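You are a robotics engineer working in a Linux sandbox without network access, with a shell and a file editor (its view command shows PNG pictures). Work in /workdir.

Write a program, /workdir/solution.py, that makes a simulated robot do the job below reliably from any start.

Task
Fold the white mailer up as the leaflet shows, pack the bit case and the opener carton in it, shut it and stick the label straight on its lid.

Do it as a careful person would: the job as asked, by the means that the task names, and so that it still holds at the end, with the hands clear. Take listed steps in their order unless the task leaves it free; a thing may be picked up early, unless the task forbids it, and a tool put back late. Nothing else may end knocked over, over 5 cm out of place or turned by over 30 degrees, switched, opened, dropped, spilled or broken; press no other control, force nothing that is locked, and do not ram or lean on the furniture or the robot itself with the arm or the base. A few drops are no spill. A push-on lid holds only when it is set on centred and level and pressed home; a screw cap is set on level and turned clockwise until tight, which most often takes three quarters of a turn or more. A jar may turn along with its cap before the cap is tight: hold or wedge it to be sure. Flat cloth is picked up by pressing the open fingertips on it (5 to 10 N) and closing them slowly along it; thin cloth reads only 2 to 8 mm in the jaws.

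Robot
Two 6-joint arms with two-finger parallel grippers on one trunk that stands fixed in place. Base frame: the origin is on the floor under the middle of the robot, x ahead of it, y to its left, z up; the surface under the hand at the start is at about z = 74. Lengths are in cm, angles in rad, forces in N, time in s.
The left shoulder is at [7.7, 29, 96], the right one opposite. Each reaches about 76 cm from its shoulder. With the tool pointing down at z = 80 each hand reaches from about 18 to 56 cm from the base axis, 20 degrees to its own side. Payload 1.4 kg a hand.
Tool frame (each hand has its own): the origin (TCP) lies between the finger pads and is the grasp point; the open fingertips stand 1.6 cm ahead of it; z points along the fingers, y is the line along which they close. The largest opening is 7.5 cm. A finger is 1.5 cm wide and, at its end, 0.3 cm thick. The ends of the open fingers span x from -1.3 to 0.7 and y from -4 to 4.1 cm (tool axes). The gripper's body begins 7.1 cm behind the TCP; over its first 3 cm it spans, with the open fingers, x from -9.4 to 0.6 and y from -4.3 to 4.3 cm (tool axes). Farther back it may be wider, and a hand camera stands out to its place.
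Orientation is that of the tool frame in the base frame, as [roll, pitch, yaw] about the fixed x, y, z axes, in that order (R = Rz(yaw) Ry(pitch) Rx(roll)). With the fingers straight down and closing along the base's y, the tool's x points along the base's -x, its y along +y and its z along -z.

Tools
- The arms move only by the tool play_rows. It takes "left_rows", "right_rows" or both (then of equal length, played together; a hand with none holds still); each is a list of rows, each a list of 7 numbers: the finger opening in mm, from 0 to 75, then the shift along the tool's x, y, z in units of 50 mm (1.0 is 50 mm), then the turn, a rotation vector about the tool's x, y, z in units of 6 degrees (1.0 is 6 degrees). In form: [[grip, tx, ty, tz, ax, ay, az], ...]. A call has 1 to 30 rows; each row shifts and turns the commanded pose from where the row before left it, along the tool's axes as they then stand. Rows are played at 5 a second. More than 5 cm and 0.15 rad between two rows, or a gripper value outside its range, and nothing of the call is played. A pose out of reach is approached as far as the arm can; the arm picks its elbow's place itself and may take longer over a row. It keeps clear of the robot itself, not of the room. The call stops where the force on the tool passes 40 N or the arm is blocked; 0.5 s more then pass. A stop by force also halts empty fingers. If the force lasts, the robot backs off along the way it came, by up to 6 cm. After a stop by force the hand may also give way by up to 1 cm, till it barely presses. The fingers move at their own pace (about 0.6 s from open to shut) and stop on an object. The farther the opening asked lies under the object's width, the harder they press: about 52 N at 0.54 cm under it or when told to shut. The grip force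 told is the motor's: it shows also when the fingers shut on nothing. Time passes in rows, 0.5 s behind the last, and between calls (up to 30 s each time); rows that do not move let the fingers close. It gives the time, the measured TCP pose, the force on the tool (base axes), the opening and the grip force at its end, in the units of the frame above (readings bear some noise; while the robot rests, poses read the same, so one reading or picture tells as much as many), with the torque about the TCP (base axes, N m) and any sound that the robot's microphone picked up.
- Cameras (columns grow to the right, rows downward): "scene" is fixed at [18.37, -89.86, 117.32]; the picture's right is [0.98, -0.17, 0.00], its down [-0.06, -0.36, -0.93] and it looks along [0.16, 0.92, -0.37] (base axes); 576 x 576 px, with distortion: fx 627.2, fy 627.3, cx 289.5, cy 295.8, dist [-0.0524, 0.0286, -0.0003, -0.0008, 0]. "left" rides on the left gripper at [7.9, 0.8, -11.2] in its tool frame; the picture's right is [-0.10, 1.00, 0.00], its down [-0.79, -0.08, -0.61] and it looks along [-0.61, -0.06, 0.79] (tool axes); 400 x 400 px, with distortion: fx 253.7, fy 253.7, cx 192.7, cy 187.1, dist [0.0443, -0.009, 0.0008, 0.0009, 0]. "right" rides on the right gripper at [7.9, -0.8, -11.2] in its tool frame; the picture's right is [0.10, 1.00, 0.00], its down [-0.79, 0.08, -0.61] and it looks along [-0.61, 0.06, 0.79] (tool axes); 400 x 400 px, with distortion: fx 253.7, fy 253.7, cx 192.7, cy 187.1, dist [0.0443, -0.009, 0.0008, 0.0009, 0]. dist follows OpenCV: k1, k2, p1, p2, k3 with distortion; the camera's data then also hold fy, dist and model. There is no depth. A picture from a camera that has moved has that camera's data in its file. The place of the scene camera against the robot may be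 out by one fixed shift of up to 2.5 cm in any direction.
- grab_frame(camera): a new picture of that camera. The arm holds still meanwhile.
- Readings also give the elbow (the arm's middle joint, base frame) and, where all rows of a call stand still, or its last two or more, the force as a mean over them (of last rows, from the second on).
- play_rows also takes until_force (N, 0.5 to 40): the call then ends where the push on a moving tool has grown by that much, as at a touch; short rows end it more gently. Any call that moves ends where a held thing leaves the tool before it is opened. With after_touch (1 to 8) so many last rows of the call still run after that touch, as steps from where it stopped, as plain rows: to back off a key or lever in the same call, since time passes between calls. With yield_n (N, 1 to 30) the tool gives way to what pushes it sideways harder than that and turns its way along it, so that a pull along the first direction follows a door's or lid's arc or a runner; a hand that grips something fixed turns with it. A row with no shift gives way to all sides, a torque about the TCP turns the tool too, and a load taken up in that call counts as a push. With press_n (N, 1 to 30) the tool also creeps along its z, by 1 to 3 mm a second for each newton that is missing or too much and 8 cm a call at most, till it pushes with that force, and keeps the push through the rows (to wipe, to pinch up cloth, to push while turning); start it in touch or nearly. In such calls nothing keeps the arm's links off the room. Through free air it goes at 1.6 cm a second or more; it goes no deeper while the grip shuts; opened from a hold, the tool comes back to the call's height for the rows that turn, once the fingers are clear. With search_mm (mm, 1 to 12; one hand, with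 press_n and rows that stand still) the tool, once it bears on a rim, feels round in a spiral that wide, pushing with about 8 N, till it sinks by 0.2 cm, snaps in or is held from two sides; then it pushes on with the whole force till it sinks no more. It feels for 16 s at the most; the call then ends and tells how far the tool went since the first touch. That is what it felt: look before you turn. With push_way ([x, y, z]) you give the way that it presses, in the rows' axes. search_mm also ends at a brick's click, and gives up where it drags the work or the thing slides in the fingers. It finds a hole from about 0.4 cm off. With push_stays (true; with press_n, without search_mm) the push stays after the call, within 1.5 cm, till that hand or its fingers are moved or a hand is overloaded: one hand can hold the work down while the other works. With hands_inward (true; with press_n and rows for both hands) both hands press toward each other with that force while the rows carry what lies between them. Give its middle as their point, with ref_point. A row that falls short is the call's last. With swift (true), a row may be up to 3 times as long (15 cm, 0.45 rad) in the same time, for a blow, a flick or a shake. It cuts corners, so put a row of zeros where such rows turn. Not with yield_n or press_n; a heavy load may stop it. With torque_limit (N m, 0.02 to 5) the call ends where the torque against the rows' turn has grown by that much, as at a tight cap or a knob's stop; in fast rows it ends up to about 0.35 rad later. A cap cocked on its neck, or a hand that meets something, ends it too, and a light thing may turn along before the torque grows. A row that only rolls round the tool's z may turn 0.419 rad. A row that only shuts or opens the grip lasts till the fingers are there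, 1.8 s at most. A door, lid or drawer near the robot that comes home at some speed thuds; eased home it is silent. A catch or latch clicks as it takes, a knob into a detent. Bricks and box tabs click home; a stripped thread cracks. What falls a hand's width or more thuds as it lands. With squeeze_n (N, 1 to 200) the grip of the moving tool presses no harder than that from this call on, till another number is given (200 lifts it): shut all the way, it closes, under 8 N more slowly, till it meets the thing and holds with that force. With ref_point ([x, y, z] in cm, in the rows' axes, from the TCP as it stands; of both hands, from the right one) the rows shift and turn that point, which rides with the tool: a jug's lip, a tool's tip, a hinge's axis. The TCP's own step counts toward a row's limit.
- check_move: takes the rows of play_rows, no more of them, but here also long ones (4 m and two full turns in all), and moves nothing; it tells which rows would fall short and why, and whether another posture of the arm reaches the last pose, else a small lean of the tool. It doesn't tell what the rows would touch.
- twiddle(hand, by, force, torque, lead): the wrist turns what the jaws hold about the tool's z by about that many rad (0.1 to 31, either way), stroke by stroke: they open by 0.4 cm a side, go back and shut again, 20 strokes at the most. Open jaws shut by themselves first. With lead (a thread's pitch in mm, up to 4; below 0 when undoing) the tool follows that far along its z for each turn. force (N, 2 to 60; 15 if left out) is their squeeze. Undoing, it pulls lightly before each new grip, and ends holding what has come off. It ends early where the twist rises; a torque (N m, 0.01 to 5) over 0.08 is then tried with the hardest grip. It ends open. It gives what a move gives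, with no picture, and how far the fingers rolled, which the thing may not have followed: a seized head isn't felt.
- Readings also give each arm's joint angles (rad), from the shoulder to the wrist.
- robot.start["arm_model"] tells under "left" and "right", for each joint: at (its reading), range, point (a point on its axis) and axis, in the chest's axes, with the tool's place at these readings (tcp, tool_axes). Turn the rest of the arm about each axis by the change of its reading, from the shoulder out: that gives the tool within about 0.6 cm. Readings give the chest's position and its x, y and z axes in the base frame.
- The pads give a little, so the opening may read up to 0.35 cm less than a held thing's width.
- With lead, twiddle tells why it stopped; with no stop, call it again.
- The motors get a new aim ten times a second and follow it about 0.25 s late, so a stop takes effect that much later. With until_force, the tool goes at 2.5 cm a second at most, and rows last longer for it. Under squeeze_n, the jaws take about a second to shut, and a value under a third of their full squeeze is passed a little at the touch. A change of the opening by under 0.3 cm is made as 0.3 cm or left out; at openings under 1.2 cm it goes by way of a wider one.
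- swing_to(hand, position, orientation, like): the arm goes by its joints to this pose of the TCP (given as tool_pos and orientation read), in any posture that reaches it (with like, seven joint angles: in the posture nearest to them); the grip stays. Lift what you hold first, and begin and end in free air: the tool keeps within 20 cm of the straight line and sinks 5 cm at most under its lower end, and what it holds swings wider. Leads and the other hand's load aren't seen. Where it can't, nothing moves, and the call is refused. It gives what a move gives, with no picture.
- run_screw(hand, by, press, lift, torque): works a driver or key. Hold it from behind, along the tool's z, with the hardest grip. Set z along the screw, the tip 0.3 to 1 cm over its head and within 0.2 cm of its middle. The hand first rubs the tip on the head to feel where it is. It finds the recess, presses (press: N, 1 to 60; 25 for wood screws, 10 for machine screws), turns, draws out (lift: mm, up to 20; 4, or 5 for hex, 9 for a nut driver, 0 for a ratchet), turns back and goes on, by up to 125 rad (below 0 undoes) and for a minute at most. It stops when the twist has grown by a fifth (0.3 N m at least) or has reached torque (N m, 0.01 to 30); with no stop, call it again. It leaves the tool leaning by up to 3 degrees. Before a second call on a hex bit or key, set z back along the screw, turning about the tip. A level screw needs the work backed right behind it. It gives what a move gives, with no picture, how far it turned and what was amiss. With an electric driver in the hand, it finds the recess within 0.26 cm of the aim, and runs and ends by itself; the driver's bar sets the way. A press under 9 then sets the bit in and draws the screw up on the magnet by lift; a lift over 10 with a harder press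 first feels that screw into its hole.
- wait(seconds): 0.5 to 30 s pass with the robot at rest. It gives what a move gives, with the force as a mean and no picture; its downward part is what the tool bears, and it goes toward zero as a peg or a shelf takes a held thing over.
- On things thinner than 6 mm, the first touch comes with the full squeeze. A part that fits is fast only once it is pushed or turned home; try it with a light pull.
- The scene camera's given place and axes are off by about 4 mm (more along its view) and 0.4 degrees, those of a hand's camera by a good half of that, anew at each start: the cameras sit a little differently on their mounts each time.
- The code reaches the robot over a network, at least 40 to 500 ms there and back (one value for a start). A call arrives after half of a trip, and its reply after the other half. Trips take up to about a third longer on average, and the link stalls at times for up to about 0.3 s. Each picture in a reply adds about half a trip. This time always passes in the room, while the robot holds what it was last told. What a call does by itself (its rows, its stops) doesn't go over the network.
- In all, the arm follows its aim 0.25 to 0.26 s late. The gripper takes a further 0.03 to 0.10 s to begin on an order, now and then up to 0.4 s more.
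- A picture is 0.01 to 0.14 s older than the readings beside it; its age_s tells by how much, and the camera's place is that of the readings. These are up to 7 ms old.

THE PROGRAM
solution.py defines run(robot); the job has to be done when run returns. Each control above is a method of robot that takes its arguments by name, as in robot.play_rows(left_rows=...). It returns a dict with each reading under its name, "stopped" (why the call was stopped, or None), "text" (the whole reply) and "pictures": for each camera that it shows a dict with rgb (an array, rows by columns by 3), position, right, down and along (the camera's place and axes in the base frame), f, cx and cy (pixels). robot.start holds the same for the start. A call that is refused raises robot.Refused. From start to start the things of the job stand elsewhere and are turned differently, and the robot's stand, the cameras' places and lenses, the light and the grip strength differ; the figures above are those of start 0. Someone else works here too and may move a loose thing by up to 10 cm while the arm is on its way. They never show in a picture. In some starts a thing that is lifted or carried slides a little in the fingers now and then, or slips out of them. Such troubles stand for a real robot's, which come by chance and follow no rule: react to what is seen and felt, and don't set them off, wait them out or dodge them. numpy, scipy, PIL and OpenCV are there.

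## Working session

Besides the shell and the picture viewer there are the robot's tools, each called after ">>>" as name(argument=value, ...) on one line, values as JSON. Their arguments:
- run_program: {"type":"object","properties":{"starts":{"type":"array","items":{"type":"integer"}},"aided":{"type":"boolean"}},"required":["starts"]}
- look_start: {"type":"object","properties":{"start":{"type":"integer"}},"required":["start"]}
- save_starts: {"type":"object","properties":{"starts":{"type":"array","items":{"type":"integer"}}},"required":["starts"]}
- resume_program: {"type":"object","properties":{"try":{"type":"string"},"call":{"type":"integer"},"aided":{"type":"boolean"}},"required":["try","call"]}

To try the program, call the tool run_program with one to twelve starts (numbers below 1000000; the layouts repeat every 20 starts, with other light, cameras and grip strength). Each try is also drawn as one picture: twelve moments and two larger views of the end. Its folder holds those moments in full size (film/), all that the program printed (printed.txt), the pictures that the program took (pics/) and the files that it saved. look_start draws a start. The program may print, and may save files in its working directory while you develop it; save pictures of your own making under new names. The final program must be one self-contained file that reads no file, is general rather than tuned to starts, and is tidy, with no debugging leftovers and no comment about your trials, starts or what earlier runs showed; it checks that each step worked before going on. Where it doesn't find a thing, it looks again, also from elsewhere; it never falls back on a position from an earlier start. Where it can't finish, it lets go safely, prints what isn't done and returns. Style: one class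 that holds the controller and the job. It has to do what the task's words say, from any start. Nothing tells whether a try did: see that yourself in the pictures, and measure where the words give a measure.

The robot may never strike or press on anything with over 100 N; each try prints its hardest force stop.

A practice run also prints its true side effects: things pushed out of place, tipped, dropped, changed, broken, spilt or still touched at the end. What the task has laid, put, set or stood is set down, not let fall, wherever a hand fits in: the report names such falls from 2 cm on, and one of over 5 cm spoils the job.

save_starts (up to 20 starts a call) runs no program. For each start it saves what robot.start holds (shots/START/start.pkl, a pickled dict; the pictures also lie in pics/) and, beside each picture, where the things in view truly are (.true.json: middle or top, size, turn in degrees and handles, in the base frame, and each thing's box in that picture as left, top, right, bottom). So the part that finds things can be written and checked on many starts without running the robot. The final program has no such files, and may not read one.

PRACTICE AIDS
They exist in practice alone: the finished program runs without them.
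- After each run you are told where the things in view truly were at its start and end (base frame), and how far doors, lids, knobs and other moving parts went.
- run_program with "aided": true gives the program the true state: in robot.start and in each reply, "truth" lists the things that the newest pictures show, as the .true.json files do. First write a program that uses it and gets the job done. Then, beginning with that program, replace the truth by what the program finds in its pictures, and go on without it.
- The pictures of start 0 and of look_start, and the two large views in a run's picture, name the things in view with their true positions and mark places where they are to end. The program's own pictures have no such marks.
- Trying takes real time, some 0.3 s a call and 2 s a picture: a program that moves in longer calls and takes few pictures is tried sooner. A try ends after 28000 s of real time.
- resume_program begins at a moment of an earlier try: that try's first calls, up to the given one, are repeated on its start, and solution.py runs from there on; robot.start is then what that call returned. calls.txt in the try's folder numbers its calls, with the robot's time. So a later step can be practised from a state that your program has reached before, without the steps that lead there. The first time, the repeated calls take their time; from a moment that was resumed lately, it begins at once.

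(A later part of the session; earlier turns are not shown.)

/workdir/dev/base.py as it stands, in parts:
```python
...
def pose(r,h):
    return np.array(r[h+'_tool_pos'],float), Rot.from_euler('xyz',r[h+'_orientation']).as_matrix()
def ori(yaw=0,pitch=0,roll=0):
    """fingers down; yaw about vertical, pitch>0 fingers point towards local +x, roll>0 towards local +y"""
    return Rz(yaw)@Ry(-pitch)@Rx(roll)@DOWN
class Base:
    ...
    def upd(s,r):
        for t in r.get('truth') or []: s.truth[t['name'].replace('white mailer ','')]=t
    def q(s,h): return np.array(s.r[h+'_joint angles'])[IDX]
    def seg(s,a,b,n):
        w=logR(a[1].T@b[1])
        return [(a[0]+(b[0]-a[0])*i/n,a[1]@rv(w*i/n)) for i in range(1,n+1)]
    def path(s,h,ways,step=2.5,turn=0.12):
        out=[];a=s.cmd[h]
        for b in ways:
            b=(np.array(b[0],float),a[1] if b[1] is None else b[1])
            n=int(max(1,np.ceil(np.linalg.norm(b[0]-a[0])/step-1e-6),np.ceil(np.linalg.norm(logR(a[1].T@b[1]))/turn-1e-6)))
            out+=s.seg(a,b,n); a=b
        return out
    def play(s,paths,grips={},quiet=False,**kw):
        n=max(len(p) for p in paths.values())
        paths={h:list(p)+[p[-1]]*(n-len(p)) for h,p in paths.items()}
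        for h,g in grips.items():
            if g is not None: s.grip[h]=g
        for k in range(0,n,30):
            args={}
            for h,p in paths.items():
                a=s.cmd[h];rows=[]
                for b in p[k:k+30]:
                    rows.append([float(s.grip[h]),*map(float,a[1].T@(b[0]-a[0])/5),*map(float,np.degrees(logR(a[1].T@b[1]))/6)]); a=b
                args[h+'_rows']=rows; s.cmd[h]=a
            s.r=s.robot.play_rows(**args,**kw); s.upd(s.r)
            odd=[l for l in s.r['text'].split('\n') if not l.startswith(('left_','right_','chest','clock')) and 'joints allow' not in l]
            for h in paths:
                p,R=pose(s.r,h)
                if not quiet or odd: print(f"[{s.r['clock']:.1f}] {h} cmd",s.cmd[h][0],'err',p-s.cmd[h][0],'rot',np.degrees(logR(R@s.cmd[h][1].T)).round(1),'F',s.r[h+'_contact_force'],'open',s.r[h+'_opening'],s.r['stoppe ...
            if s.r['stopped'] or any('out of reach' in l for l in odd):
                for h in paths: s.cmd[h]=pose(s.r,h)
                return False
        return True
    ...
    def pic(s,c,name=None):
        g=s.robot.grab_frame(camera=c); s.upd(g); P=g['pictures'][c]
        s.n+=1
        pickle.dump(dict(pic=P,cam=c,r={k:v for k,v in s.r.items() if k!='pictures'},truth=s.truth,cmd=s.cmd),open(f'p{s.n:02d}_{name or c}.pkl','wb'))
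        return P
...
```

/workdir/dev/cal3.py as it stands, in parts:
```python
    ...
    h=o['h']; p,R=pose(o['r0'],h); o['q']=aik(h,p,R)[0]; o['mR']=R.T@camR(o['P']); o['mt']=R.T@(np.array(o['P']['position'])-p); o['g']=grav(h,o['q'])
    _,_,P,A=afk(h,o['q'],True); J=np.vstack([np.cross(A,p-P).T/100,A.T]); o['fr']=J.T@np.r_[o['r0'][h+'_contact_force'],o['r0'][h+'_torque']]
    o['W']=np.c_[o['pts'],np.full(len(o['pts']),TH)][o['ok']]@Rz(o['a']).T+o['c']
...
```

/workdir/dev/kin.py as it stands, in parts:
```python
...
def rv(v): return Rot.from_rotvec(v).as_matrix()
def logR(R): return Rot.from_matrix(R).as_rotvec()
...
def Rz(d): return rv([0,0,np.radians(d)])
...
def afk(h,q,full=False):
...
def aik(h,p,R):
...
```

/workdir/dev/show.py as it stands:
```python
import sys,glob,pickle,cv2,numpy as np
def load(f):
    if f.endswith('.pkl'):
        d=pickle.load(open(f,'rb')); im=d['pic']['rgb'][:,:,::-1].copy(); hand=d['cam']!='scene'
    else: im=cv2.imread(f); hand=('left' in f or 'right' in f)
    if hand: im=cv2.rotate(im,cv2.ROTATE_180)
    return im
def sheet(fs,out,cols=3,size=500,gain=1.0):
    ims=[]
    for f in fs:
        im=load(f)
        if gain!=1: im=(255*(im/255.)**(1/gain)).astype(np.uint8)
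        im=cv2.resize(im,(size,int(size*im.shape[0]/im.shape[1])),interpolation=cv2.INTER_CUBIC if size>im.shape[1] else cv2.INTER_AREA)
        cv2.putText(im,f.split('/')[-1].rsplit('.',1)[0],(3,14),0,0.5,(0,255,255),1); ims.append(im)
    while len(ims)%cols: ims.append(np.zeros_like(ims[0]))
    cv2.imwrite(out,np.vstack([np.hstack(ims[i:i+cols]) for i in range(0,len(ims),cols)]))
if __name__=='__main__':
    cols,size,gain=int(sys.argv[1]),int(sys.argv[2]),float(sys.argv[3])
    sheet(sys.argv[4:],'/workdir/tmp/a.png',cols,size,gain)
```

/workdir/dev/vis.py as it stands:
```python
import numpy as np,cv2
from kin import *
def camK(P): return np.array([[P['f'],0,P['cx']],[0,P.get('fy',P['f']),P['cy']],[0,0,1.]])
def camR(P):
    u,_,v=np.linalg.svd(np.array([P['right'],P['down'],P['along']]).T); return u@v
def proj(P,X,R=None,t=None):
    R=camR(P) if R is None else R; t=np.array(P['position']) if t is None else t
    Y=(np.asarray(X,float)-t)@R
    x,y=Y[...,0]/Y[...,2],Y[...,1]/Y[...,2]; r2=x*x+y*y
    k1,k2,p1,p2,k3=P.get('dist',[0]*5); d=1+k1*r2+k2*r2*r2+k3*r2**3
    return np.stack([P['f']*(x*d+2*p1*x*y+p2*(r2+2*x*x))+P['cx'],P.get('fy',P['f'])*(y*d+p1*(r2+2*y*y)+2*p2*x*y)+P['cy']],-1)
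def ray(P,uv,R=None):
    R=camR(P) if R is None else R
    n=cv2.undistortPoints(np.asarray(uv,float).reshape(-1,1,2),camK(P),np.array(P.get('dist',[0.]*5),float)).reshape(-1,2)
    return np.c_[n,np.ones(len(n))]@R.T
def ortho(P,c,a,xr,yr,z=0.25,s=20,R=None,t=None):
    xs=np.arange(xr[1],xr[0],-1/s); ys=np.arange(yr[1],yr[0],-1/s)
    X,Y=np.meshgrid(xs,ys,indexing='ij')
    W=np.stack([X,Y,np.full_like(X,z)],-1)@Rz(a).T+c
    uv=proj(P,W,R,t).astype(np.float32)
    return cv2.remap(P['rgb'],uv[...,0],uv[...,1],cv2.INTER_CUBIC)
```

```bash
cd /workdir; cat > dev/cal4.py <<'EOF'
import sys; sys.path.insert(0,'/workdir/dev')
from cal3 import *
# direction of the last motion of each joint, from the path between successive pictures
for o in D:
    k=int(o['f'].split('/p')[-1][:2]); fs=glob.glob(o['f'].rsplit('/',1)[0]+f'/p{k-1:02d}*.pkl'); prev=pickle.load(open(fs[0],'rb'))['cmd'][o['h']]
    b=o['cmd'][o['h']]; w=logR(prev[1].T@b[1]); at=lambda u: aik(o['h'],prev[0]+(b[0]-prev[0])*u,prev[1]@rv(w*u))[0]
    o['dir']=np.tanh((at(1)-at(0.8))/0.01)
for s in (0,3,11):
  for h in ('left','right'):
    S=[o for o in D if o['s']==s and o['h']==h]
    def run(feat,n,reg=10):
        def model(x,o): return afk(h,o['q']+x[:6]+feat(x[12:],o))
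        def res(x):
            r=[]
            for o in S:
                p,R=model(x,o); Rc=R@rv(x[9:12])@o['mR']; t=p+R@(o['mt']+x[6:9])
                r.append(((proj(o['P'],o['W'],Rc,t)-o['e'][o['ok']])*o['n'][o['ok']]).sum(1)[::2])
            return np.r_[np.concatenate(r),x[:6]*10,x[6:9]*10,x[9:12]*500,x[12:]*reg]
        sol=least_squares(res,np.zeros(12+n),loss='soft_l1'); x=sol.x
        E=[]
        for o in S:
            p,R=model(x,o); Rt=o['R']@(rv(x[9:12])@o['mR']).T; pt=o['t']-Rt@(o['mt']+x[6:9]); E.append(np.r_[pt-p,np.degrees(logR(Rt@R.T))])
        print('  px',np.median(np.abs(sol.fun[:-12-n])).round(2),'sd',np.std(E,0),'off',np.degrees(x[:6]),'mount',x[6:9],np.degrees(x[9:12]),'\n        ',np.degrees(x[12:]))
    print(s,h)
    q0=np.mean([o['q'] for o in S],0)
    run(lambda x,o:x[:6]*o['dir']+x[6:]*o['g'],12)
    run(lambda x,o:x[:6]*(o['q']-q0)+x[6:]*o['g'],12)
    run(lambda x,o:x[:6]*(o['q']-q0)+x[6:12]*o['g']+x[12:]*o['dir'],18)
EOF
python3 dev/cal4.py
```

```text
0 left
  px 0.71 sd [0.12 0.27 0.15 0.44 0.32 0.32] off [-0.07  0.82 -0.67  1.75  2.42  0.48] mount [0.14 0.06 0.2 ] [-0.01 -0.29 -0.01] 
         [ -0.15  -0.06   0.01   0.07  -0.05   0.01   0.     0.03  -0.14   1.05   0.36 -15.  ]
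  px 0.64 sd [0.15 0.24 0.18 0.44 0.36 0.39] off [ 0.01 -1.77 -1.52  2.19  2.52  0.7 ] mount [0.08 0.01 0.08] [-0.14 -0.53  0.  ] 
         [ -1.14  -3.01  -0.18  -0.9   -3.05   0.12  -0.     0.39  -0.    -0.18  -4.84 -26.73]
  px 0.56 sd [0.13 0.24 0.17 0.42 0.34 0.42] off [ 0.02 -1.87 -1.08  2.18  2.54  0.65] mount [0.16 0.07 0.02] [-0.04 -0.6  -0.01] 
         [ -1.06  -3.15  -0.12  -0.57  -2.78   0.16   0.     0.44  -0.17   0.26  -4.22 -24.43  -0.1   -0.09  -0.01   0.09  -0.01   0.01]
0 right
  px 0.78 sd [0.11 0.35 0.19 0.49 0.43 0.39] off [-1.11  2.95 -3.72  4.12  0.33 -3.27] mount [ 0.14 -0.04 -0.18] [-0.29  0.07  0.02] 
         [ -0.19   0.06   0.19   0.07  -0.22   0.12  -0.    -0.08   0.12   0.88  -1.61 -14.24]
  px 0.81 sd [0.18 0.28 0.2  0.51 0.44 0.49] off [-0.87 -3.85 -2.08  4.75  0.26 -3.2 ] mount [ 0.29 -0.17 -0.15] [-0.48 -0.13  0.02] 
         [ -1.13  -6.55   0.06  -0.28   0.56   0.05   0.     0.8   -0.42   0.87   1.89 -51.22]
  px 0.7 sd [0.15 0.27 0.2  0.49 0.44 0.48] off [-0.86 -2.07 -2.24  4.37 -0.13 -3.11] mount [ 0.28 -0.1  -0.28] [-0.33 -0.03  0.02] 
         [ -0.91  -5.2   -0.13  -0.09   3.62   0.06  -0.     0.59  -0.34   0.83   6.12 -47.65  -0.12   0.06   0.17   0.02  -0.17   0.1 ]
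3 left
  px 0.5 sd [0.14 0.22 0.14 0.4  0.29 0.51] off [ 0.68 -0.61  3.08 -1.05  2.06 -1.52] mount [-0.01 -0.05  0.59] [-0.15 -0.79  0.01] 
         [-0.01 -0.1  -0.14 -0.11  0.11  0.16 -0.    0.08 -0.6   0.8   0.39 -6.66]
  px 0.6 sd [0.15 0.23 0.15 0.39 0.27 0.52] off [ 0.65 -0.8   2.07 -0.92  2.12 -1.54] mount [-0.04 -0.06  0.66] [-0.13 -0.79  0.01] 
         [-0.05 -0.09  0.11  0.14 -2.83  0.36 -0.    0.09 -0.42  0.86 -4.34  8.42]
  px 0.5 sd [0.14 0.22 0.14 0.37 0.29 0.52] off [ 0.71 -1.49  3.83 -1.44  2.2  -1.5 ] mount [-0.04 -0.03  0.57] [-0.09 -0.79  0.01] 
         [ 0.04  0.03  0.57  0.95 -2.41  0.27  0.    0.17 -0.75  1.53 -3.79  5.19 -0.02 -0.11 -0.15 -0.12  0.09  0.06]
3 right
  px 0.91 sd [0.2  0.33 0.21 0.46 0.54 0.4 ] off [-0.32  4.41 -4.3   5.3   1.95 -1.85] mount [ 0.36 -0.01  0.85] [ 0.22 -0.17 -0.  ] 
         [ -0.2   -0.04   0.01  -0.03  -0.23   0.02  -0.    -0.21  -0.11   1.38  -0.95 -11.95]
  px 0.79 sd [0.2  0.23 0.22 0.47 0.53 0.59] off [ 0.1  -1.43 -2.57  4.56  2.18 -1.48] mount [ 0.47 -0.19  0.17] [ 0.01 -0.35  0.02] 
         [ -1.83  -5.33   0.36   0.41   0.05   0.05   0.     0.59  -0.49   1.13  -0.32 -50.7 ]
  px 0.7 sd [0.18 0.22 0.21 0.46 0.5  0.6 ] off [ 0.03 -0.43 -2.41  4.31  2.16 -1.53] mount [ 0.4  -0.11  0.11] [ 0.06 -0.23  0.02] 
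         [ -1.82  -4.52   0.13   0.5   -0.1    0.15  -0.     0.46  -0.46   1.19  -0.53 -60.76  -0.07  -0.05   0.04  -0.01  -0.09  -0.13]
11 left
  px 0.46 sd [0.1  0.26 0.11 0.33 0.22 0.4 ] off [ 0.45 -1.95  1.74 -1.82  1.03 -1.14] mount [-0.27 -0.02  0.7 ] [-0.15 -0.43  0.  ] 
         [ -0.03  -0.06  -0.04  -0.     0.02  -0.05  -0.     0.08  -0.03   0.6    1.02 -10.47]
  px 0.48 sd [0.11 0.25 0.12 0.33 0.24 0.37] off [ 0.46 -1.87  1.91 -1.63  1.2  -1.05] mount [-0.28 -0.04  0.65] [-0.17 -0.56  0.01] 
         [-0.07 -0.63 -0.35 -0.29 -3.49  0.14  0.    0.09 -0.09  0.4  -5.42 -0.53]
  px 0.46 sd [0.1  0.25 0.11 0.32 0.23 0.37] off [ 0.47 -2.38  1.89 -1.69  1.23 -1.07] mount [-0.26 -0.03  0.65] [-0.13 -0.56  0.  ] 
         [ 0.12 -0.7  -0.08 -0.1  -3.24  0.22 -0.    0.15 -0.08  0.4  -5.03  1.36 -0.06 -0.06 -0.04 -0.02  0.   -0.09]
11 right
  px 0.67 sd [0.09 0.22 0.18 0.28 0.31 0.37] off [-0.67  0.76 -1.07  0.98 -0.85 -2.68] mount [-0.25  0.15  0.28] [ 0.12  0.1  -0.03] 
         [-0.05 -0.12  0.01  0.09 -0.05  0.01 -0.    0.03  0.02  1.1  -0.15 -6.92]
  px 0.6 sd [0.1  0.18 0.15 0.27 0.33 0.43] off [-0.56 -1.39 -1.47  1.31 -0.62 -2.54] mount [-0.27  0.17  0.16] [ 0.08  0.04 -0.03] 
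         [ -0.75  -2.17  -0.23  -0.62  -2.04   0.01  -0.     0.28   0.08   0.09  -2.96 -15.1 ]
  px 0.57 sd [0.1  0.18 0.18 0.28 0.34 0.42] off [-0.55 -1.78 -0.62  1.32 -0.54 -2.54] mount [-0.26  0.15  0.19] [ 0.02  0.   -0.03] 
         [ -0.64  -2.26  -0.3   -0.69  -2.58   0.03  -0.     0.32  -0.13   0.6   -4.17 -14.27   0.01  -0.12   0.01   0.13   0.01  -0.04]
```

```bash
cd /workdir; cat > dev/cal5.py <<'EOF'
import sys; sys.path.insert(0,'/workdir/dev')
from cal3 import *
for s in (0,3,11):
  for h in ('left','right'):
    S=[o for o in D if o['s']==s and o['h']==h]
    def run(name,model,n,reg=10,show=False):
        def res(x):
            r=[]
            for o in S:
                p,R=model(x,o); Rc=R@rv(x[9:12])@o['mR']; t=p+R@(o['mt']+x[6:9])
                r.append(((proj(o['P'],o['W'],Rc,t)-o['e'][o['ok']])*o['n'][o['ok']]).sum(1)[::2])
            return np.r_[np.concatenate(r),x[:6]*10,x[6:9]*10,x[9:12]*500,x[12:]*reg]
        sol=least_squares(res,np.zeros(12+n),loss='soft_l1'); x=sol.x
        E=[]
        for o in S:
            p,R=model(x,o); Rt=o['R']@(rv(x[9:12])@o['mR']).T; pt=o['t']-Rt@(o['mt']+x[6:9]); E.append(np.r_[pt-p,np.degrees(logR(Rt@R.T))])
            if show: print(E[-1],p,np.degrees(o['q']).round(0),o['ok'].sum())
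        print('  ',name,'px',np.median(np.abs(sol.fun[:-12-n])).round(2),'sd',np.std(E,0),'off',np.degrees(x[:6]),'mount',x[6:9],np.degrees(x[9:12]),'\n        ',np.degrees(x[12:]))
    print(s,h)
    def m1(x,o):
        p,R=afk(h,o['q']+x[:6]+x[12:18]*o['g']); c=np.array([35,0,74.]); Q=rv(x[21:24])
        return Q@(p-c)+c+x[18:21]*57.3,Q@R
    run('base',m1,12,show=(s,h)==(3,'right'))
    def m2(x,o):
        p,R=afk(h,o['q']+x[:6]+x[12:18]*o['g']); return p+R@x[18:21]*57.3,R@rv(x[21:24])
    run('tool',m2,12)
EOF
python3 dev/cal5.py
```

```text
0 left
   base px 0.45 sd [0.12 0.24 0.15 0.42 0.3  0.3 ] off [0.08 0.76 0.86 0.94 1.75 1.24] mount [-0.08  0.1   0.17] [-0.02 -0.09 -0.02] 
         [-0.    0.05 -0.    0.57  1.01  0.07  1.04 -0.45  0.88 -0.17 -1.76 -0.41]
   tool px 0.79 sd [0.15 0.28 0.15 0.45 0.34 0.31] off [-0.11  0.56 -0.3   1.58  2.37  0.26] mount [ 0. -0.  0.] [-0.01  0.01 -0.  ] 
         [  0.     0.02  -0.13   0.97   0.27 -16.     0.03  -0.     0.26  -0.13  -0.27  -0.26]
0 right
   base px 0.52 sd [0.15 0.2  0.15 0.39 0.41 0.33] off [-0.29 -0.34  0.02  3.56 -0.04 -2.21] mount [ 0.29 -0.21 -0.39] [-0.51 -0.25  0.02] 
         [-0.    0.07  0.08  0.62  1.75 -9.    1.66  0.43 -0.09 -0.02 -0.96  0.34]
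   tool px 0.95 sd [0.14 0.38 0.19 0.49 0.41 0.39] off [-1.09  3.33 -3.66  4.08  0.35 -1.62] mount [ 0. -0. -0.] [ 0.01 -0.    0.01] 
         [ 0.   -0.12  0.11  0.89 -1.11 -3.88  0.17 -0.21 -0.16 -0.55  0.04 -1.6 ]
3 left
   base px 0.44 sd [0.11 0.22 0.13 0.33 0.21 0.46] off [ 0.36  0.08 -0.03 -1.19  1.82 -1.24] mount [-0.26 -0.04  0.43] [-0.21 -0.38  0.  ] 
         [-0.    0.03  0.09  0.25  0.19 -1.52 -0.07 -0.3   0.13  0.47 -0.94 -0.18]
   tool px 0.61 sd [0.15 0.24 0.15 0.43 0.27 0.51] off [ 0.66 -1.28  2.03 -1.05  2.01 -0.8 ] mount [-0. -0.  0.] [ 0.    0.   -0.01] 
         [ -0.     0.09  -0.31   0.93   1.05 -12.66  -0.18  -0.01   0.78  -0.28  -0.69   0.8 ]
3 right
[ 0.02 -0.11 -0.    0.23 -0.03  0.02] [ 40.04 -10.26  85.93] [ 45.  27. 104.  33. 125.   4.] 91
[ 0.16 -0.08  0.42  0.95  1.15 -0.28] [ 33.12 -20.02  85.49] [ -2.   9. 132.  33.  64.  67.] 65
[ 0.03  0.21  0.08 -0.27  0.16 -0.11] [ 29.83 -19.95  88.16] [  3.  -5. 135.  33.  56.  -9.] 187
[-0.1  -0.03  0.02 -0.06 -0.17 -0.07] [ 42.16 -10.09  92.76] [ 45.  28.  87.  55. 116. -45.] 132
[-0.05 -0.12 -0.34  0.06 -0.41  0.22] [42.94 -6.17 93.71] [25. 32. 74. 65. 81. 73.] 107
[ 0.1  -0.34  0.08  0.11  0.18  0.13] [36.97 -8.46 85.17] [30. 28. 98. 44. 79. 13.] 117
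[ 0.12  0.28  0.02 -0.52  0.25 -0.2 ] [ 39.76 -15.82  90.5 ] [ 12.  16. 105.  47.  78.  62.] 139
[-0.04 -0.03  0.21 -0.15 -0.   -0.13] [ 43.28 -17.95  84.3 ] [ 18.  31.  95.  47.  78. -50.] 133
[ 0.43 -0.1   0.17  0.31  0.85 -0.59] [ 38.28 -17.09  94.18] [  7.  -6. 127.  35.  73. 107.] 115
[-0.24 -0.13 -0.07  0.23 -0.33  0.07] [ 50.27 -16.1   86.43] [ 15.  53.  53.  68.  78. -15.] 107
[ 0.38 -0.24 -0.04  0.43  0.82 -0.6 ] [ 44.94 -18.46  92.16] [  7.  15. 103.  49.  81. 112.] 98
[-0.06  0.1  -0.05 -0.08  0.15  0.08] [46.04 -6.68 82.9 ] [20. 57. 58. 75. 75. 98.] 66
[-0.04 -0.09  0.01  0.12 -0.39  0.01] [ 46.51 -20.37  84.04] [ 1. 57. 61. 73. 59.  9.] 103
[ 0.03  0.09 -0.03  0.19 -0.01  0.19] [ 40.36 -11.15  84.89] [ 35.  22. 109.  27. 100.  -3.] 111
[-0.12 -0.19 -0.27  0.41 -0.71  0.21] [ 43.6  -10.56  89.06] [16. 51. 57. 81. 70. 50.] 115
[ 0.18  0.04  0.08  0.31  0.73 -0.32] [ 42.52 -17.33  87.18] [ 10.  21. 105.  44.  83.  84.] 86
[ 0.15  0.01 -0.01  0.2   0.26 -0.1 ] [34.51  0.14 94.77] [ 48.  27.  76.  73. 105. 106.] 167
[-0.06  0.06  0.12 -0.09 -0.19  0.12] [ 46.49 -16.26  93.79] [ 23.  35.  67.  71.  87. -58.] 145
[ 0.4   0.2   0.09 -0.21  0.4  -1.02] [ 40.7  -10.08  85.45] [ 36.  49.  66.  80. 116.  79.] 90
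[ 0.42 -0.09  0.06  0.31  0.93 -0.6 ] [ 43.94 -18.32  90.  ] [ 8. 34. 80. 67. 82. 66.] 105
[-0.01 -0.32  0.12  0.48  0.2   0.59] [39.45 -1.78 84.01] [ 52.  36.  91.  35. 114.  -8.] 85
   base px 0.51 sd [0.19 0.16 0.15 0.31 0.48 0.35] off [-0.14 -0.11  0.26  4.31  1.88 -1.21] mount [ 0.4  -0.23  0.14] [-0.05 -0.23  0.02] 
         [-0.    0.08 -0.1   0.9   1.03  3.97  1.9   0.79 -0.17  0.05 -1.32  0.42]
   tool px 0.96 sd [0.21 0.33 0.22 0.48 0.53 0.4 ] off [-0.31  4.21 -3.61  5.32  1.88 -0.93] mount [ 0. -0.  0.] [-0.01  0.01 -0.  ] 
         [-0.   -0.21 -0.24  1.64 -0.77  0.95  0.36 -0.15  1.02  0.23 -0.29 -0.91]
11 left
   base px 0.41 sd [0.09 0.24 0.11 0.31 0.22 0.37] off [ 0.13 -0.18  0.73 -1.61  0.94 -1.07] mount [-0.45  0.04  0.42] [-0.05 -0.2  -0.01] 
         [ 0.    0.03  0.06  0.36  0.77  4.09 -0.01 -0.45  0.32  0.23 -0.98  0.1 ]
   tool px 0.49 sd [0.11 0.27 0.12 0.35 0.24 0.38] off [ 0.44 -2.09  1.67 -1.68  0.99 -0.55] mount [-0.  0.  0.] [-0.  0.  0.] 
         [-0.    0.07 -0.01  0.67  1.05 -8.28 -0.37  0.03  0.75 -0.23 -0.42  0.55]
11 right
   base px 0.47 sd [0.08 0.15 0.12 0.26 0.27 0.36] off [-0.29 -0.05  0.53  1.09 -1.28 -1.85] mount [-0.2   0.19  0.36] [ 0.2  -0.06 -0.02] 
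         [-0.    0.08  0.07  0.5   1.7   2.08  1.25  0.24  0.57  0.22 -1.51  0.24]
   tool px 0.69 sd [0.09 0.24 0.15 0.28 0.31 0.38] off [-0.69  0.78 -1.52  0.89 -0.9  -1.35] mount [-0.  0.  0.] [ 0.01 -0.01 -0.01] 
         [ 0.    0.    0.18  0.67  0.12 -6.24 -0.26  0.05  0.36  0.18  0.15 -1.35]
```

```bash
cd /workdir; python3 - <<'EOF'
import sys; sys.path.insert(0,'/workdir/dev')
from vis import *
from base import pose
import pickle
# side views of the fingers in the tool frame, from the scene cameras
ims=[]
for s,h in ((12,'right'),(5,'right'),(15,'right')):
    st=pickle.load(open(f'/workdir/shots/{s}/start.pkl','rb')); P=st['pictures']['scene']; p,R=pose(st,h)
    k=36
    xs=np.arange(4,-12,-1/k); zs=np.arange(-15,4,1/k); Z,X=np.meshgrid(zs,xs,indexing='ij')
    W=np.stack([X,np.full_like(X,-3.75),Z],-1)@R.T+p
    uv=proj(P,W).astype(np.float32); im=cv2.remap(P['rgb'],uv[...,0],uv[...,1],cv2.INTER_CUBIC)[:,:,::-1]
    im=(255*(im/255.)**0.55).astype(np.uint8).copy()
    for x in range(-11,4):
        for z in range(-14,4): cv2.circle(im,((4-x)*k,(z+15)*k),2 if x==0 or z==0 else 1,(0,0,255),-1)
    ims.append(im)
d=pickle.load(open('/workdir/runs/003_start0/p11_right.pkl','rb')); P=d['pic']; p,R=pose(d['r'],'right')
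row=[]
for y in (3.75,-3.75):
    W=np.stack([X,np.full_like(X,y),Z],-1)@R.T+p
    uv=proj(P,W).astype(np.float32); im=cv2.remap(P['rgb'],uv[...,0],uv[...,1],cv2.INTER_CUBIC)[:,:,::-1]
    im=(255*(im/255.)**0.5).astype(np.uint8).copy()
    for x in range(-11,4):
        for z in range(-14,4): cv2.circle(im,((4-x)*k,(z+15)*k),2 if x==0 or z==0 else 1,(0,0,255),-1)
    row.append(im)
W=np.stack([np.full_like(X,0.6),X+4,Z],-1)@R.T+p
uv=proj(P,W).astype(np.float32); im=cv2.remap(P['rgb'],uv[...,0],uv[...,1],cv2.INTER_CUBIC)[:,:,::-1]
im=(255*(im/255.)**0.5).astype(np.uint8).copy()
for x in range(-11,4):
    for z in range(-14,4): cv2.circle(im,((4-x)*k,(z+15)*k),2 if x==-4 or z==0 else 1,(0,0,255),-1)
row.append(im)
cv2.imwrite('/workdir/tmp/a.png',np.vstack([np.hstack(ims),np.hstack(row)]))
EOF
```

```text
(no output)
```

View /workdir/tmp/a.png

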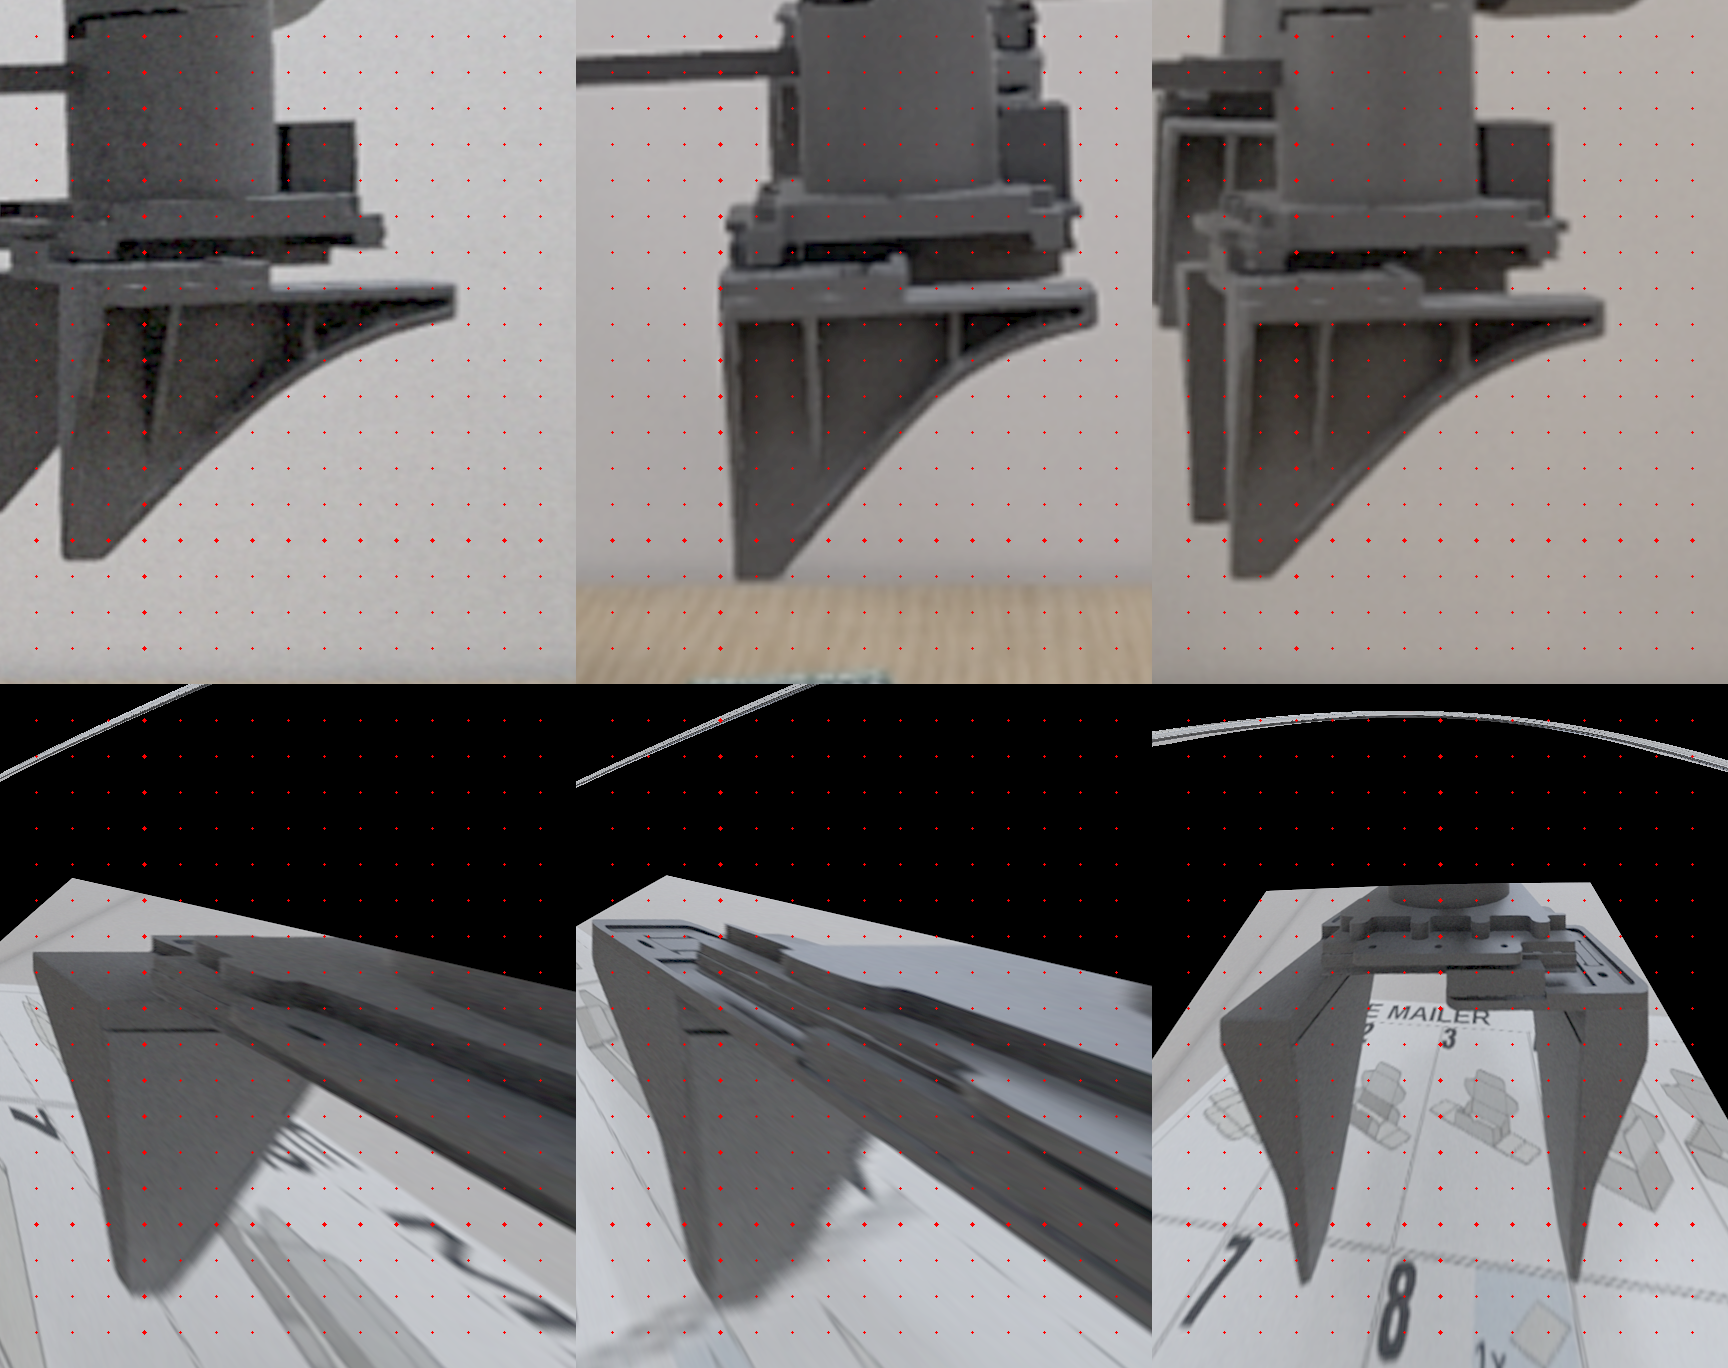

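```bash
cd /workdir; cat > dev/cal6.py <<'EOF'
import sys; sys.path.insert(0,'/workdir/dev')
from cal3 import *
M={}
for s in (0,3,11):
  for h in ('left','right'):
    S=[o for o in D if o['s']==s and o['h']==h]
    def model(x,o):
        p,R=afk(h,o['q']+x[:6]+x[12:18]*o['g']); c=np.array([35,0,74.]); Q=rv(x[21:24])
        return Q@(p-c)+c+x[18:21],Q@R
    def res(x):
        r=[]
        for o in S:
            p,R=model(x,o); Rc=R@rv(x[9:12])@o['mR']; t=p+R@(o['mt']+x[6:9])
            r.append(((proj(o['P'],o['W'],Rc,t)-o['e'][o['ok']])*o['n'][o['ok']]).sum(1)[::2])
        return np.r_[np.concatenate(r),x[:6]*100,x[6:9]*25,x[9:12]*1000,x[12:18]*300,x[18:21]*3,x[21:]*300]
    x=least_squares(res,np.zeros(24),loss='soft_l1',f_scale=5).x; M[s,h]=x; print(s,h,np.degrees(x[:6]),x[6:9],x[18:21])
pickle.dump(M,open('/workdir/tmp/models.pkl','wb'))
EOF
python3 dev/cal6.py
cat > dev/exp.py <<'EOF'
from base import *
import builtins,base
_log=open('log.txt','w')
def log(*a): builtins.print(*a,file=_log,flush=True)
base.print=log
def grav(h,q):
    p,R,P,A=afk(h,q,True)
    ms=[(1.4,(P[1]+P[2])/2,1),(1.0,(P[2]+P[3])/2,2),(0.45,(P[3]+P[4])/2,3),(0.4,P[4]+R@[0,0,2],4),(0.6,P[4]+R@[0.5,0,9],5)]
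    return np.array([sum(np.cross(c-P[j],[0,0,-9.81*m])@A[j] for m,c,k in ms if k>=j)/100 for j in range(6)])
FR={0:([29.2,-3.4,74],8.6),3:([36.9,-8.0,74],-7.7),11:([37.8,2.7,74],2.8)}
class Exp(Base):
    """poses are fingertip poses in the box frame"""
    def __init__(s,robot,start=0):
        super().__init__(robot); M=pickle.load(open('/workdir/tmp/models.pkl','rb')); s.x={h:M[start,h] for h in H}
        s.c=np.array(FR[start][0],float); s.a=FR[start][1]
        s.tip={h:s.where(h) for h in H}
    def true(s,h,p,R):
        x=s.x[h]; q=aik(h,p,R)[0]; p,R=afk(h,q+x[:6]+x[12:18]*grav(h,q)); c=np.array([35,0,74.]); Q=rv(x[21:24])
        return Q@(p-c)+c+x[18:21],Q@R
    def read(s,h,p,R):
        a,A=p.copy(),R.copy()
        for i in range(4):
            b,B=s.true(h,a,A); a=a+p-b; A=R@B.T@A
        return a,A
    def where(s,h):
        p,R=s.true(h,*pose(s.r,h)); Q=Rz(-s.a)
        return Q@(p+R@[0,0,1.6]-s.c),Q@R
    def tocmd(s,h,p,R):
        R=Rz(s.a)@R; return s.read(h,s.c+Rz(s.a)@p-R@[0,0,1.6],R)
    def mk(s,h,ways,step):
        out=[];a=s.tip[h]
        for b in ways:
            b=(np.array(b[0],float),a[1] if b[1] is None else b[1])
            n=int(max(1,np.ceil(np.linalg.norm(b[0]-a[0])/step-1e-6),np.ceil(np.linalg.norm(logR(a[1].T@b[1]))/0.11-1e-6)))
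            out+=s.seg(a,b,n); a=b
        s.tip[h]=a; out=[s.tocmd(h,*w) for w in out]
        m=min(aik(h,*w)[1] for w in out)
        if m<0.02: log('!!! reach',h,m,np.degrees(aik(h,*min(out,key=lambda w:aik(h,*w)[1]))[0]))
        return out
    def mv(s,h,*ways,g=None,step=2.5,free=False,**kw):
        if not isinstance(ways[0],tuple): ways=[(ways[0],ways[1] if len(ways)>1 else None)]
        ok=s.play({h:s.mk(h,ways,step)},{h:g},quiet=True,**kw)
        if not ok: s.tip[h]=s.where(h)
        p,R=s.where(h); log(f"[{s.r['clock']:.1f}]",h,'tip',p,'err',p-s.tip[h][0],'F',Rz(-s.a)@s.r[h+'_contact_force'],s.r[h+'_opening'])
        if free:
            p,R=pose(s.r,h); s.cmd[h]=(s.cmd[h][0]+0.6*(p-s.cmd[h][0]),rv(0.6*logR(R@s.cmd[h][1].T))@s.cmd[h][1])
        return ok
    def d(s,h,d,**kw): return s.mv(h,s.tip[h][0]+np.array(d,float),**kw)
    def angles(s,tag=''):
        m=s.truth['white mailer']
        log('   ',tag,{n.replace('left ','L').replace('right ','R').replace(' wall',''):t['now'] for n,t in s.truth.items() if 'now' in t and abs(t['now'])>0.4},'box',Rz(-s.a)@(m['centre']-s.c),round(m['yaw']+90-s.a),m['tilt'])
EOF
cat > solution.py <<'EOF'
import sys; sys.path.insert(0,'/workdir/dev')
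from exp import *
def run(robot):
    b=Exp(robot); L,R=H
    b.mv(L,[0,30,12],ori(-90,30),g=0,free=True)
    b.mv(R,[0,-4,8],ori(90,25),g=0,free=True)
    b.mv(R,[0,-4,1.5],free=True)
    b.mv(R,[0,-4,-1],until_force=4,step=0.3); b.d(R,[0,0,-0.7])
    b.mv(L,[0,24.5,1.5],free=True)
    b.mv(L,[0,24.5,-1],until_force=4,step=0.3); b.d(L,[0,0,0.05])
    z=b.tip[L][0][2]
    b.pic('left'); b.pic('scene')
    for y in (23.3,23.0,22.7,22.4,22.1):
        b.mv(L,[0,y,z],step=0.3); b.angles()
    for a in (3,6,10,15,20):
        b.mv(L,[0,9.33+12.8*np.cos(np.radians(a)),z+12.8*np.sin(np.radians(a))],step=0.3); b.angles(a)
    b.pic('left'); b.pic('scene')
EOF
```

```text
0 left [0.3  0.04 1.15 0.92 1.79 1.17] [-0.08  0.08  0.06] [ 1.11 -0.33  0.46]
0 right [-0.16 -0.47  0.    3.51 -0.04 -2.22] [ 0.25 -0.16 -0.37] [ 1.64  0.28 -0.18]
3 left [ 0.53 -0.18  0.21 -0.93  1.87 -1.26] [-0.26 -0.    0.12] [ 0.07 -0.3  -0.29]
3 right [ 0.1  -0.28  0.08  4.24  1.92 -1.28] [ 0.35 -0.19  0.02] [ 1.94  0.64 -0.36]
11 left [ 0.1  -0.78  0.86 -1.51  0.96 -1.08] [-0.44  0.05  0.16] [-0.02 -0.46 -0.22]
11 right [-0.2  -0.36  0.25  1.26 -1.23 -1.85] [-0.19  0.14  0.11] [ 1.08  0.09 -0.1 ]
```

>>> run_program(starts=[0], aided=true)

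```text
start 0: the program ran to its end; ended at 31 s after 22 calls; force stops 1, the hardest at 44 N; side effects: swap box is still touched; picture: runs/005_start0/film.png
truly, at the start (base frame, cm): white mailer middle [29.2, -3.4, 74.1], turned -81.0 degrees; bit case middle [27.1, 31.7, 74.9], turned 56.0 degrees; white mailer inside top [29.6, -3.3, 74.3], turned -81.0 degrees; opener carton middle [38.4, 27.7, 74.9], turned 87.0 degrees; label middle [36.3, -43.3, 81.5], turned -115.0 degrees; white mailer left wall top middle [26.8, 12.4, 74.1], turned to 0.0 degrees (shut 90.0, open 0.0); white mailer left inner wall middle [26.3, 15.8, 74.1], turned to 0.0 degrees (shut 90.0, open 0.0); white mailer right outer wall middle [31.0, -15.8, 74.1], turned to -0.0 degrees (shut 90.0, open 0.0); white mailer left outer wall middle [27.3, 9.0, 74.1], turned to -0.0 degrees (shut 90.0, open 0.0); white mailer left back ear middle [35.8, 9.1, 74.1], turned to 0.0 degrees (shut 90.0, open 0.0); white mailer right back ear middle [39.2, -13.4, 74.1], turned to 0.0 degrees (shut 90.0, open 0.0); white mailer right wall top middle [31.6, -19.2, 74.1], turned to 0.0 degrees (shut 90.0, open 0.0); white mailer back wall middle [37.6, -2.1, 74.1], turned to -0.0 degrees (shut 90.0, open 0.0); white mailer right front ear middle [22.6, -15.9, 74.1], turned to -0.0 degrees (shut 90.0, open 0.0); white mailer right inner wall middle [32.1, -22.6, 74.1], turned to 0.0 degrees (shut 90.0, open 0.0); white mailer front wall middle [20.8, -4.7, 74.1], turned to 0.0 degrees (shut 90.0, open 0.0)
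truly, at the end (base frame, cm): white mailer middle [29.2, -3.4, 74.1], turned -81.0 degrees; bit case middle [27.1, 31.7, 74.9], turned 56.0 degrees; white mailer inside top [29.6, -3.3, 74.3], turned -81.0 degrees; opener carton middle [38.4, 27.7, 74.9], turned 87.0 degrees; label middle [36.3, -43.3, 81.5], turned -115.0 degrees; white mailer left inner wall middle [26.3, 15.8, 74.1], turned to 0.0 degrees (shut 90.0, open 0.0); white mailer right outer wall middle [31.0, -15.8, 74.1], turned to -0.0 degrees (shut 90.0, open 0.0); white mailer left wall top middle [26.8, 12.4, 74.1], turned to 0.0 degrees (shut 90.0, open 0.0); white mailer front wall middle [20.8, -4.7, 74.1], turned to 0.0 degrees (shut 90.0, open 0.0); white mailer back wall middle [37.7, -2.1, 74.1], turned to -0.0 degrees (shut 90.0, open 0.0); white mailer right front ear middle [22.6, -15.9, 74.1], turned to 0.0 degrees (shut 90.0, open 0.0); white mailer right back ear middle [39.2, -13.4, 74.1], turned to 0.0 degrees (shut 90.0, open 0.0); white mailer left outer wall middle [27.3, 9.0, 74.1], turned to -0.0 degrees (shut 90.0, open 0.0); white mailer right wall top middle [31.6, -19.2, 74.1], turned to 0.0 degrees (shut 90.0, open 0.0); white mailer left back ear middle [35.8, 9.1, 74.1], turned to 0.0 degrees (shut 90.0, open 0.0); white mailer right inner wall middle [32.1, -22.6, 74.1], turned to 0.0 degrees (shut 90.0, open 0.0)
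truly, parts that move: white mailer left wall top turns from 90 (shut) to 0 (open) degrees: 0 at the start, 0 to 0 on the way, 0 at the end; white mailer left inner wall turns from 90 (shut) to 0 (open) degrees: 0 at the start, 0 to 0 on the way, 0 at the end; white mailer right outer wall turns from 90 (shut) to 0 (open) degrees: -0 at the start, -0 to -0 on the way, -0 at the end; white mailer left outer wall turns from 90 (shut) to 0 (open) degrees: -0 at the start, -0 to -0 on the way, -0 at the end; white mailer left back ear turns from 90 (shut) to 0 (open) degrees: 0 at the start, 0 to 0 on the way, 0 at the end; white mailer right back ear turns from 90 (shut) to 0 (open) degrees: 0 at the start, 0 to 0 on the way, 0 at the end; white mailer right wall top turns from 90 (shut) to 0 (open) degrees: 0 at the start, 0 to 0 on the way, 0 at the end; white mailer back wall turns from 90 (shut) to 0 (open) degrees: -0 at the start, -0 to -0 on the way, -0 at the end
```

```bash
cd /workdir; cut -c1-260 runs/005_start0/log.txt; python3 dev/show.py 4 420 1.3 runs/005_start0/p0*.pkl
```

```text
[3.4] left tip [ 0.04 30.06 12.02] err [0.04 0.06 0.02] F [-2.2  -1.18 -0.1 ] 0.0
[7.4] right tip [-0.02 -4.03  8.1 ] err [-0.02 -0.03  0.1 ] F [0.6  0.62 0.4 ] 0.0
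[8.6] right tip [-0.02 -3.98  1.47] err [-0.02  0.02 -0.03] F [ 0.04 -0.41  1.5 ] 0.0
[10.4] right cmd [29.33 -7.08 75.04] err [-0.    0.03  1.54] rot [0.1 0.1 0.1] F [-2.2, -0.9, 0.6] open 0.0 stopped in row 5 (right hand): the force on the tool changed by as much as was asked; the commanded pose now lies on the row's line, as far along as the
[10.4] right tip [-0.03 -3.96  0.54] err [0. 0. 0.] F [-2.31 -0.56  0.6 ] 0.0
[11.3] right tip [-0.15 -3.92  0.33] err [-0.12  0.04  0.49] F [-3.33 -4.65 22.8 ] 0.0
[13.0] left tip [ 0.03 24.48  1.68] err [ 0.03 -0.02  0.18] F [0.13 0.89 1.4 ] 0.0
[15.0] left cmd [25.69 21.2  74.67] err [-0.07 -0.04  1.34] rot [-0.3  0.1 -0. ] F [0.3, 1.6, 0.1] open 0.0 stopped in row 6 (left hand): the force on the tool changed by as much as was asked; the commanded pose now lies on the row's line, as far along as the 
[15.0] left tip [-0.08 24.45  0.3 ] err [0. 0. 0.] F [0.54 1.54 0.1 ] 0.0
[15.9] left tip [-0.06 24.47  0.32] err [ 0.02  0.02 -0.04] F [ 2.1   0.49 -2.7 ] 0.0
[17.9] left tip [-0.1  24.39  0.22] err [-0.1   1.09 -0.14] F [-0.51 10.7  26.3 ] 0.0
     {} box [0.  0.  0.1] 0 0
[18.8] left tip [-0.13 24.38  0.16] err [-0.13  1.38 -0.19] F [-2.11 11.44 29.8 ] 0.0
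     {} box [0.  0.  0.1] 0 0
[19.7] left tip [-0.18 24.39  0.07] err [-0.18  1.69 -0.28] F [-0.95 13.09 30.4 ] 0.0
     {} box [0.  0.  0.1] 0 0
[20.9] left cmd [25.94 19.02 76.09] err [-0.41  1.9  -0.2 ] rot [6.  0.9 1.8] F [-3.8, 3.3, 21.1] open 0.14 stopped in row 1 (left hand): the force on the tool passed its limit at 44 N (the readings are from after the stop); the commanded pose is now the measu
[20.9] left tip [-0.1  24.5   0.16] err [0. 0. 0.] F [-3.26  3.83 21.1 ] 0.14
     {} box [0.  0.  0.1] 0 0
[23.4] left cmd [25.91 18.45 76.12] err [-0.49  2.04 -0.4 ] rot [6.1 0.6 1.1] F [-3.0, 11.4, 31.0] open 0.13  ['stops so far: 1, the hardest at 44 N']
[23.4] left tip [-0.15 24.36 -0.01] err [-0.15  2.26 -0.36] F [-1.26 11.72 31.  ] 0.13
     {} box [0.  0.  0.1] 0 0
[24.7] left cmd [25.91 18.47 76.81] err [-0.22  0.15 -0.32] rot [ 0.6  0.2 -0.1] F [-0.3, -0.7, -1.8] open 0.0  ['stops so far: 1, the hardest at 44 N']
[24.7] left tip [-0.19 22.32  0.72] err [-0.19  0.21 -0.31] F [-0.4  -0.65 -1.8 ] 0.0
    3 {} box [0.  0.  0.1] 0 0
[25.9] left cmd [25.91 18.42 77.49] err [-0.04  0.01 -0.32] rot [ 0.3 -0.3 -0.2] F [0.5, 1.4, -2.2] open 0.0  ['stops so far: 1, the hardest at 44 N']
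[25.9] left tip [-0.03 22.09  1.38] err [-0.03  0.03 -0.31] F [ 0.7   1.31 -2.2 ] 0.0
    6 {} box [0.  0.  0.1] 0 0
[27.2] left cmd [25.93 18.31 78.39] err [-0.06  0.02 -0.25] rot [ 0.1 -0.  -0.3] F [1.7, -0.1, -3.4] open 0.0  ['stops so far: 1, the hardest at 44 N']
[27.2] left tip [-0.05 21.97  2.33] err [-0.05  0.04 -0.25] F [ 1.67 -0.35 -3.4 ] 0.0
    10 {} box [0.  0.  0.1] 0 0
[28.7] left cmd [25.95 18.07 79.5 ] err [-0.07  0.01 -0.21] rot [ 0.1  0.  -0.4] F [0.6, 0.0, -2.0] open 0.0  ['stops so far: 1, the hardest at 44 N']
[28.7] left tip [-0.08 21.72  3.46] err [-0.08  0.02 -0.21] F [ 0.59 -0.09 -2.  ] 0.0
    15 {} box [0.  0.  0.1] 0 0
[30.2] left cmd [25.99 17.75 80.59] err [-0.06 -0.15 -0.28] rot [-0.2  0.1 -0.5] F [-0.5, 1.0, -2.4] open 0.0  ['stops so far: 1, the hardest at 44 N']
[30.2] left tip [-0.09 21.23  4.45] err [-0.09 -0.13 -0.28] F [-0.34  1.06 -2.4 ] 0.0
    20 {} box [0.  0.  0.1] 0 0
```

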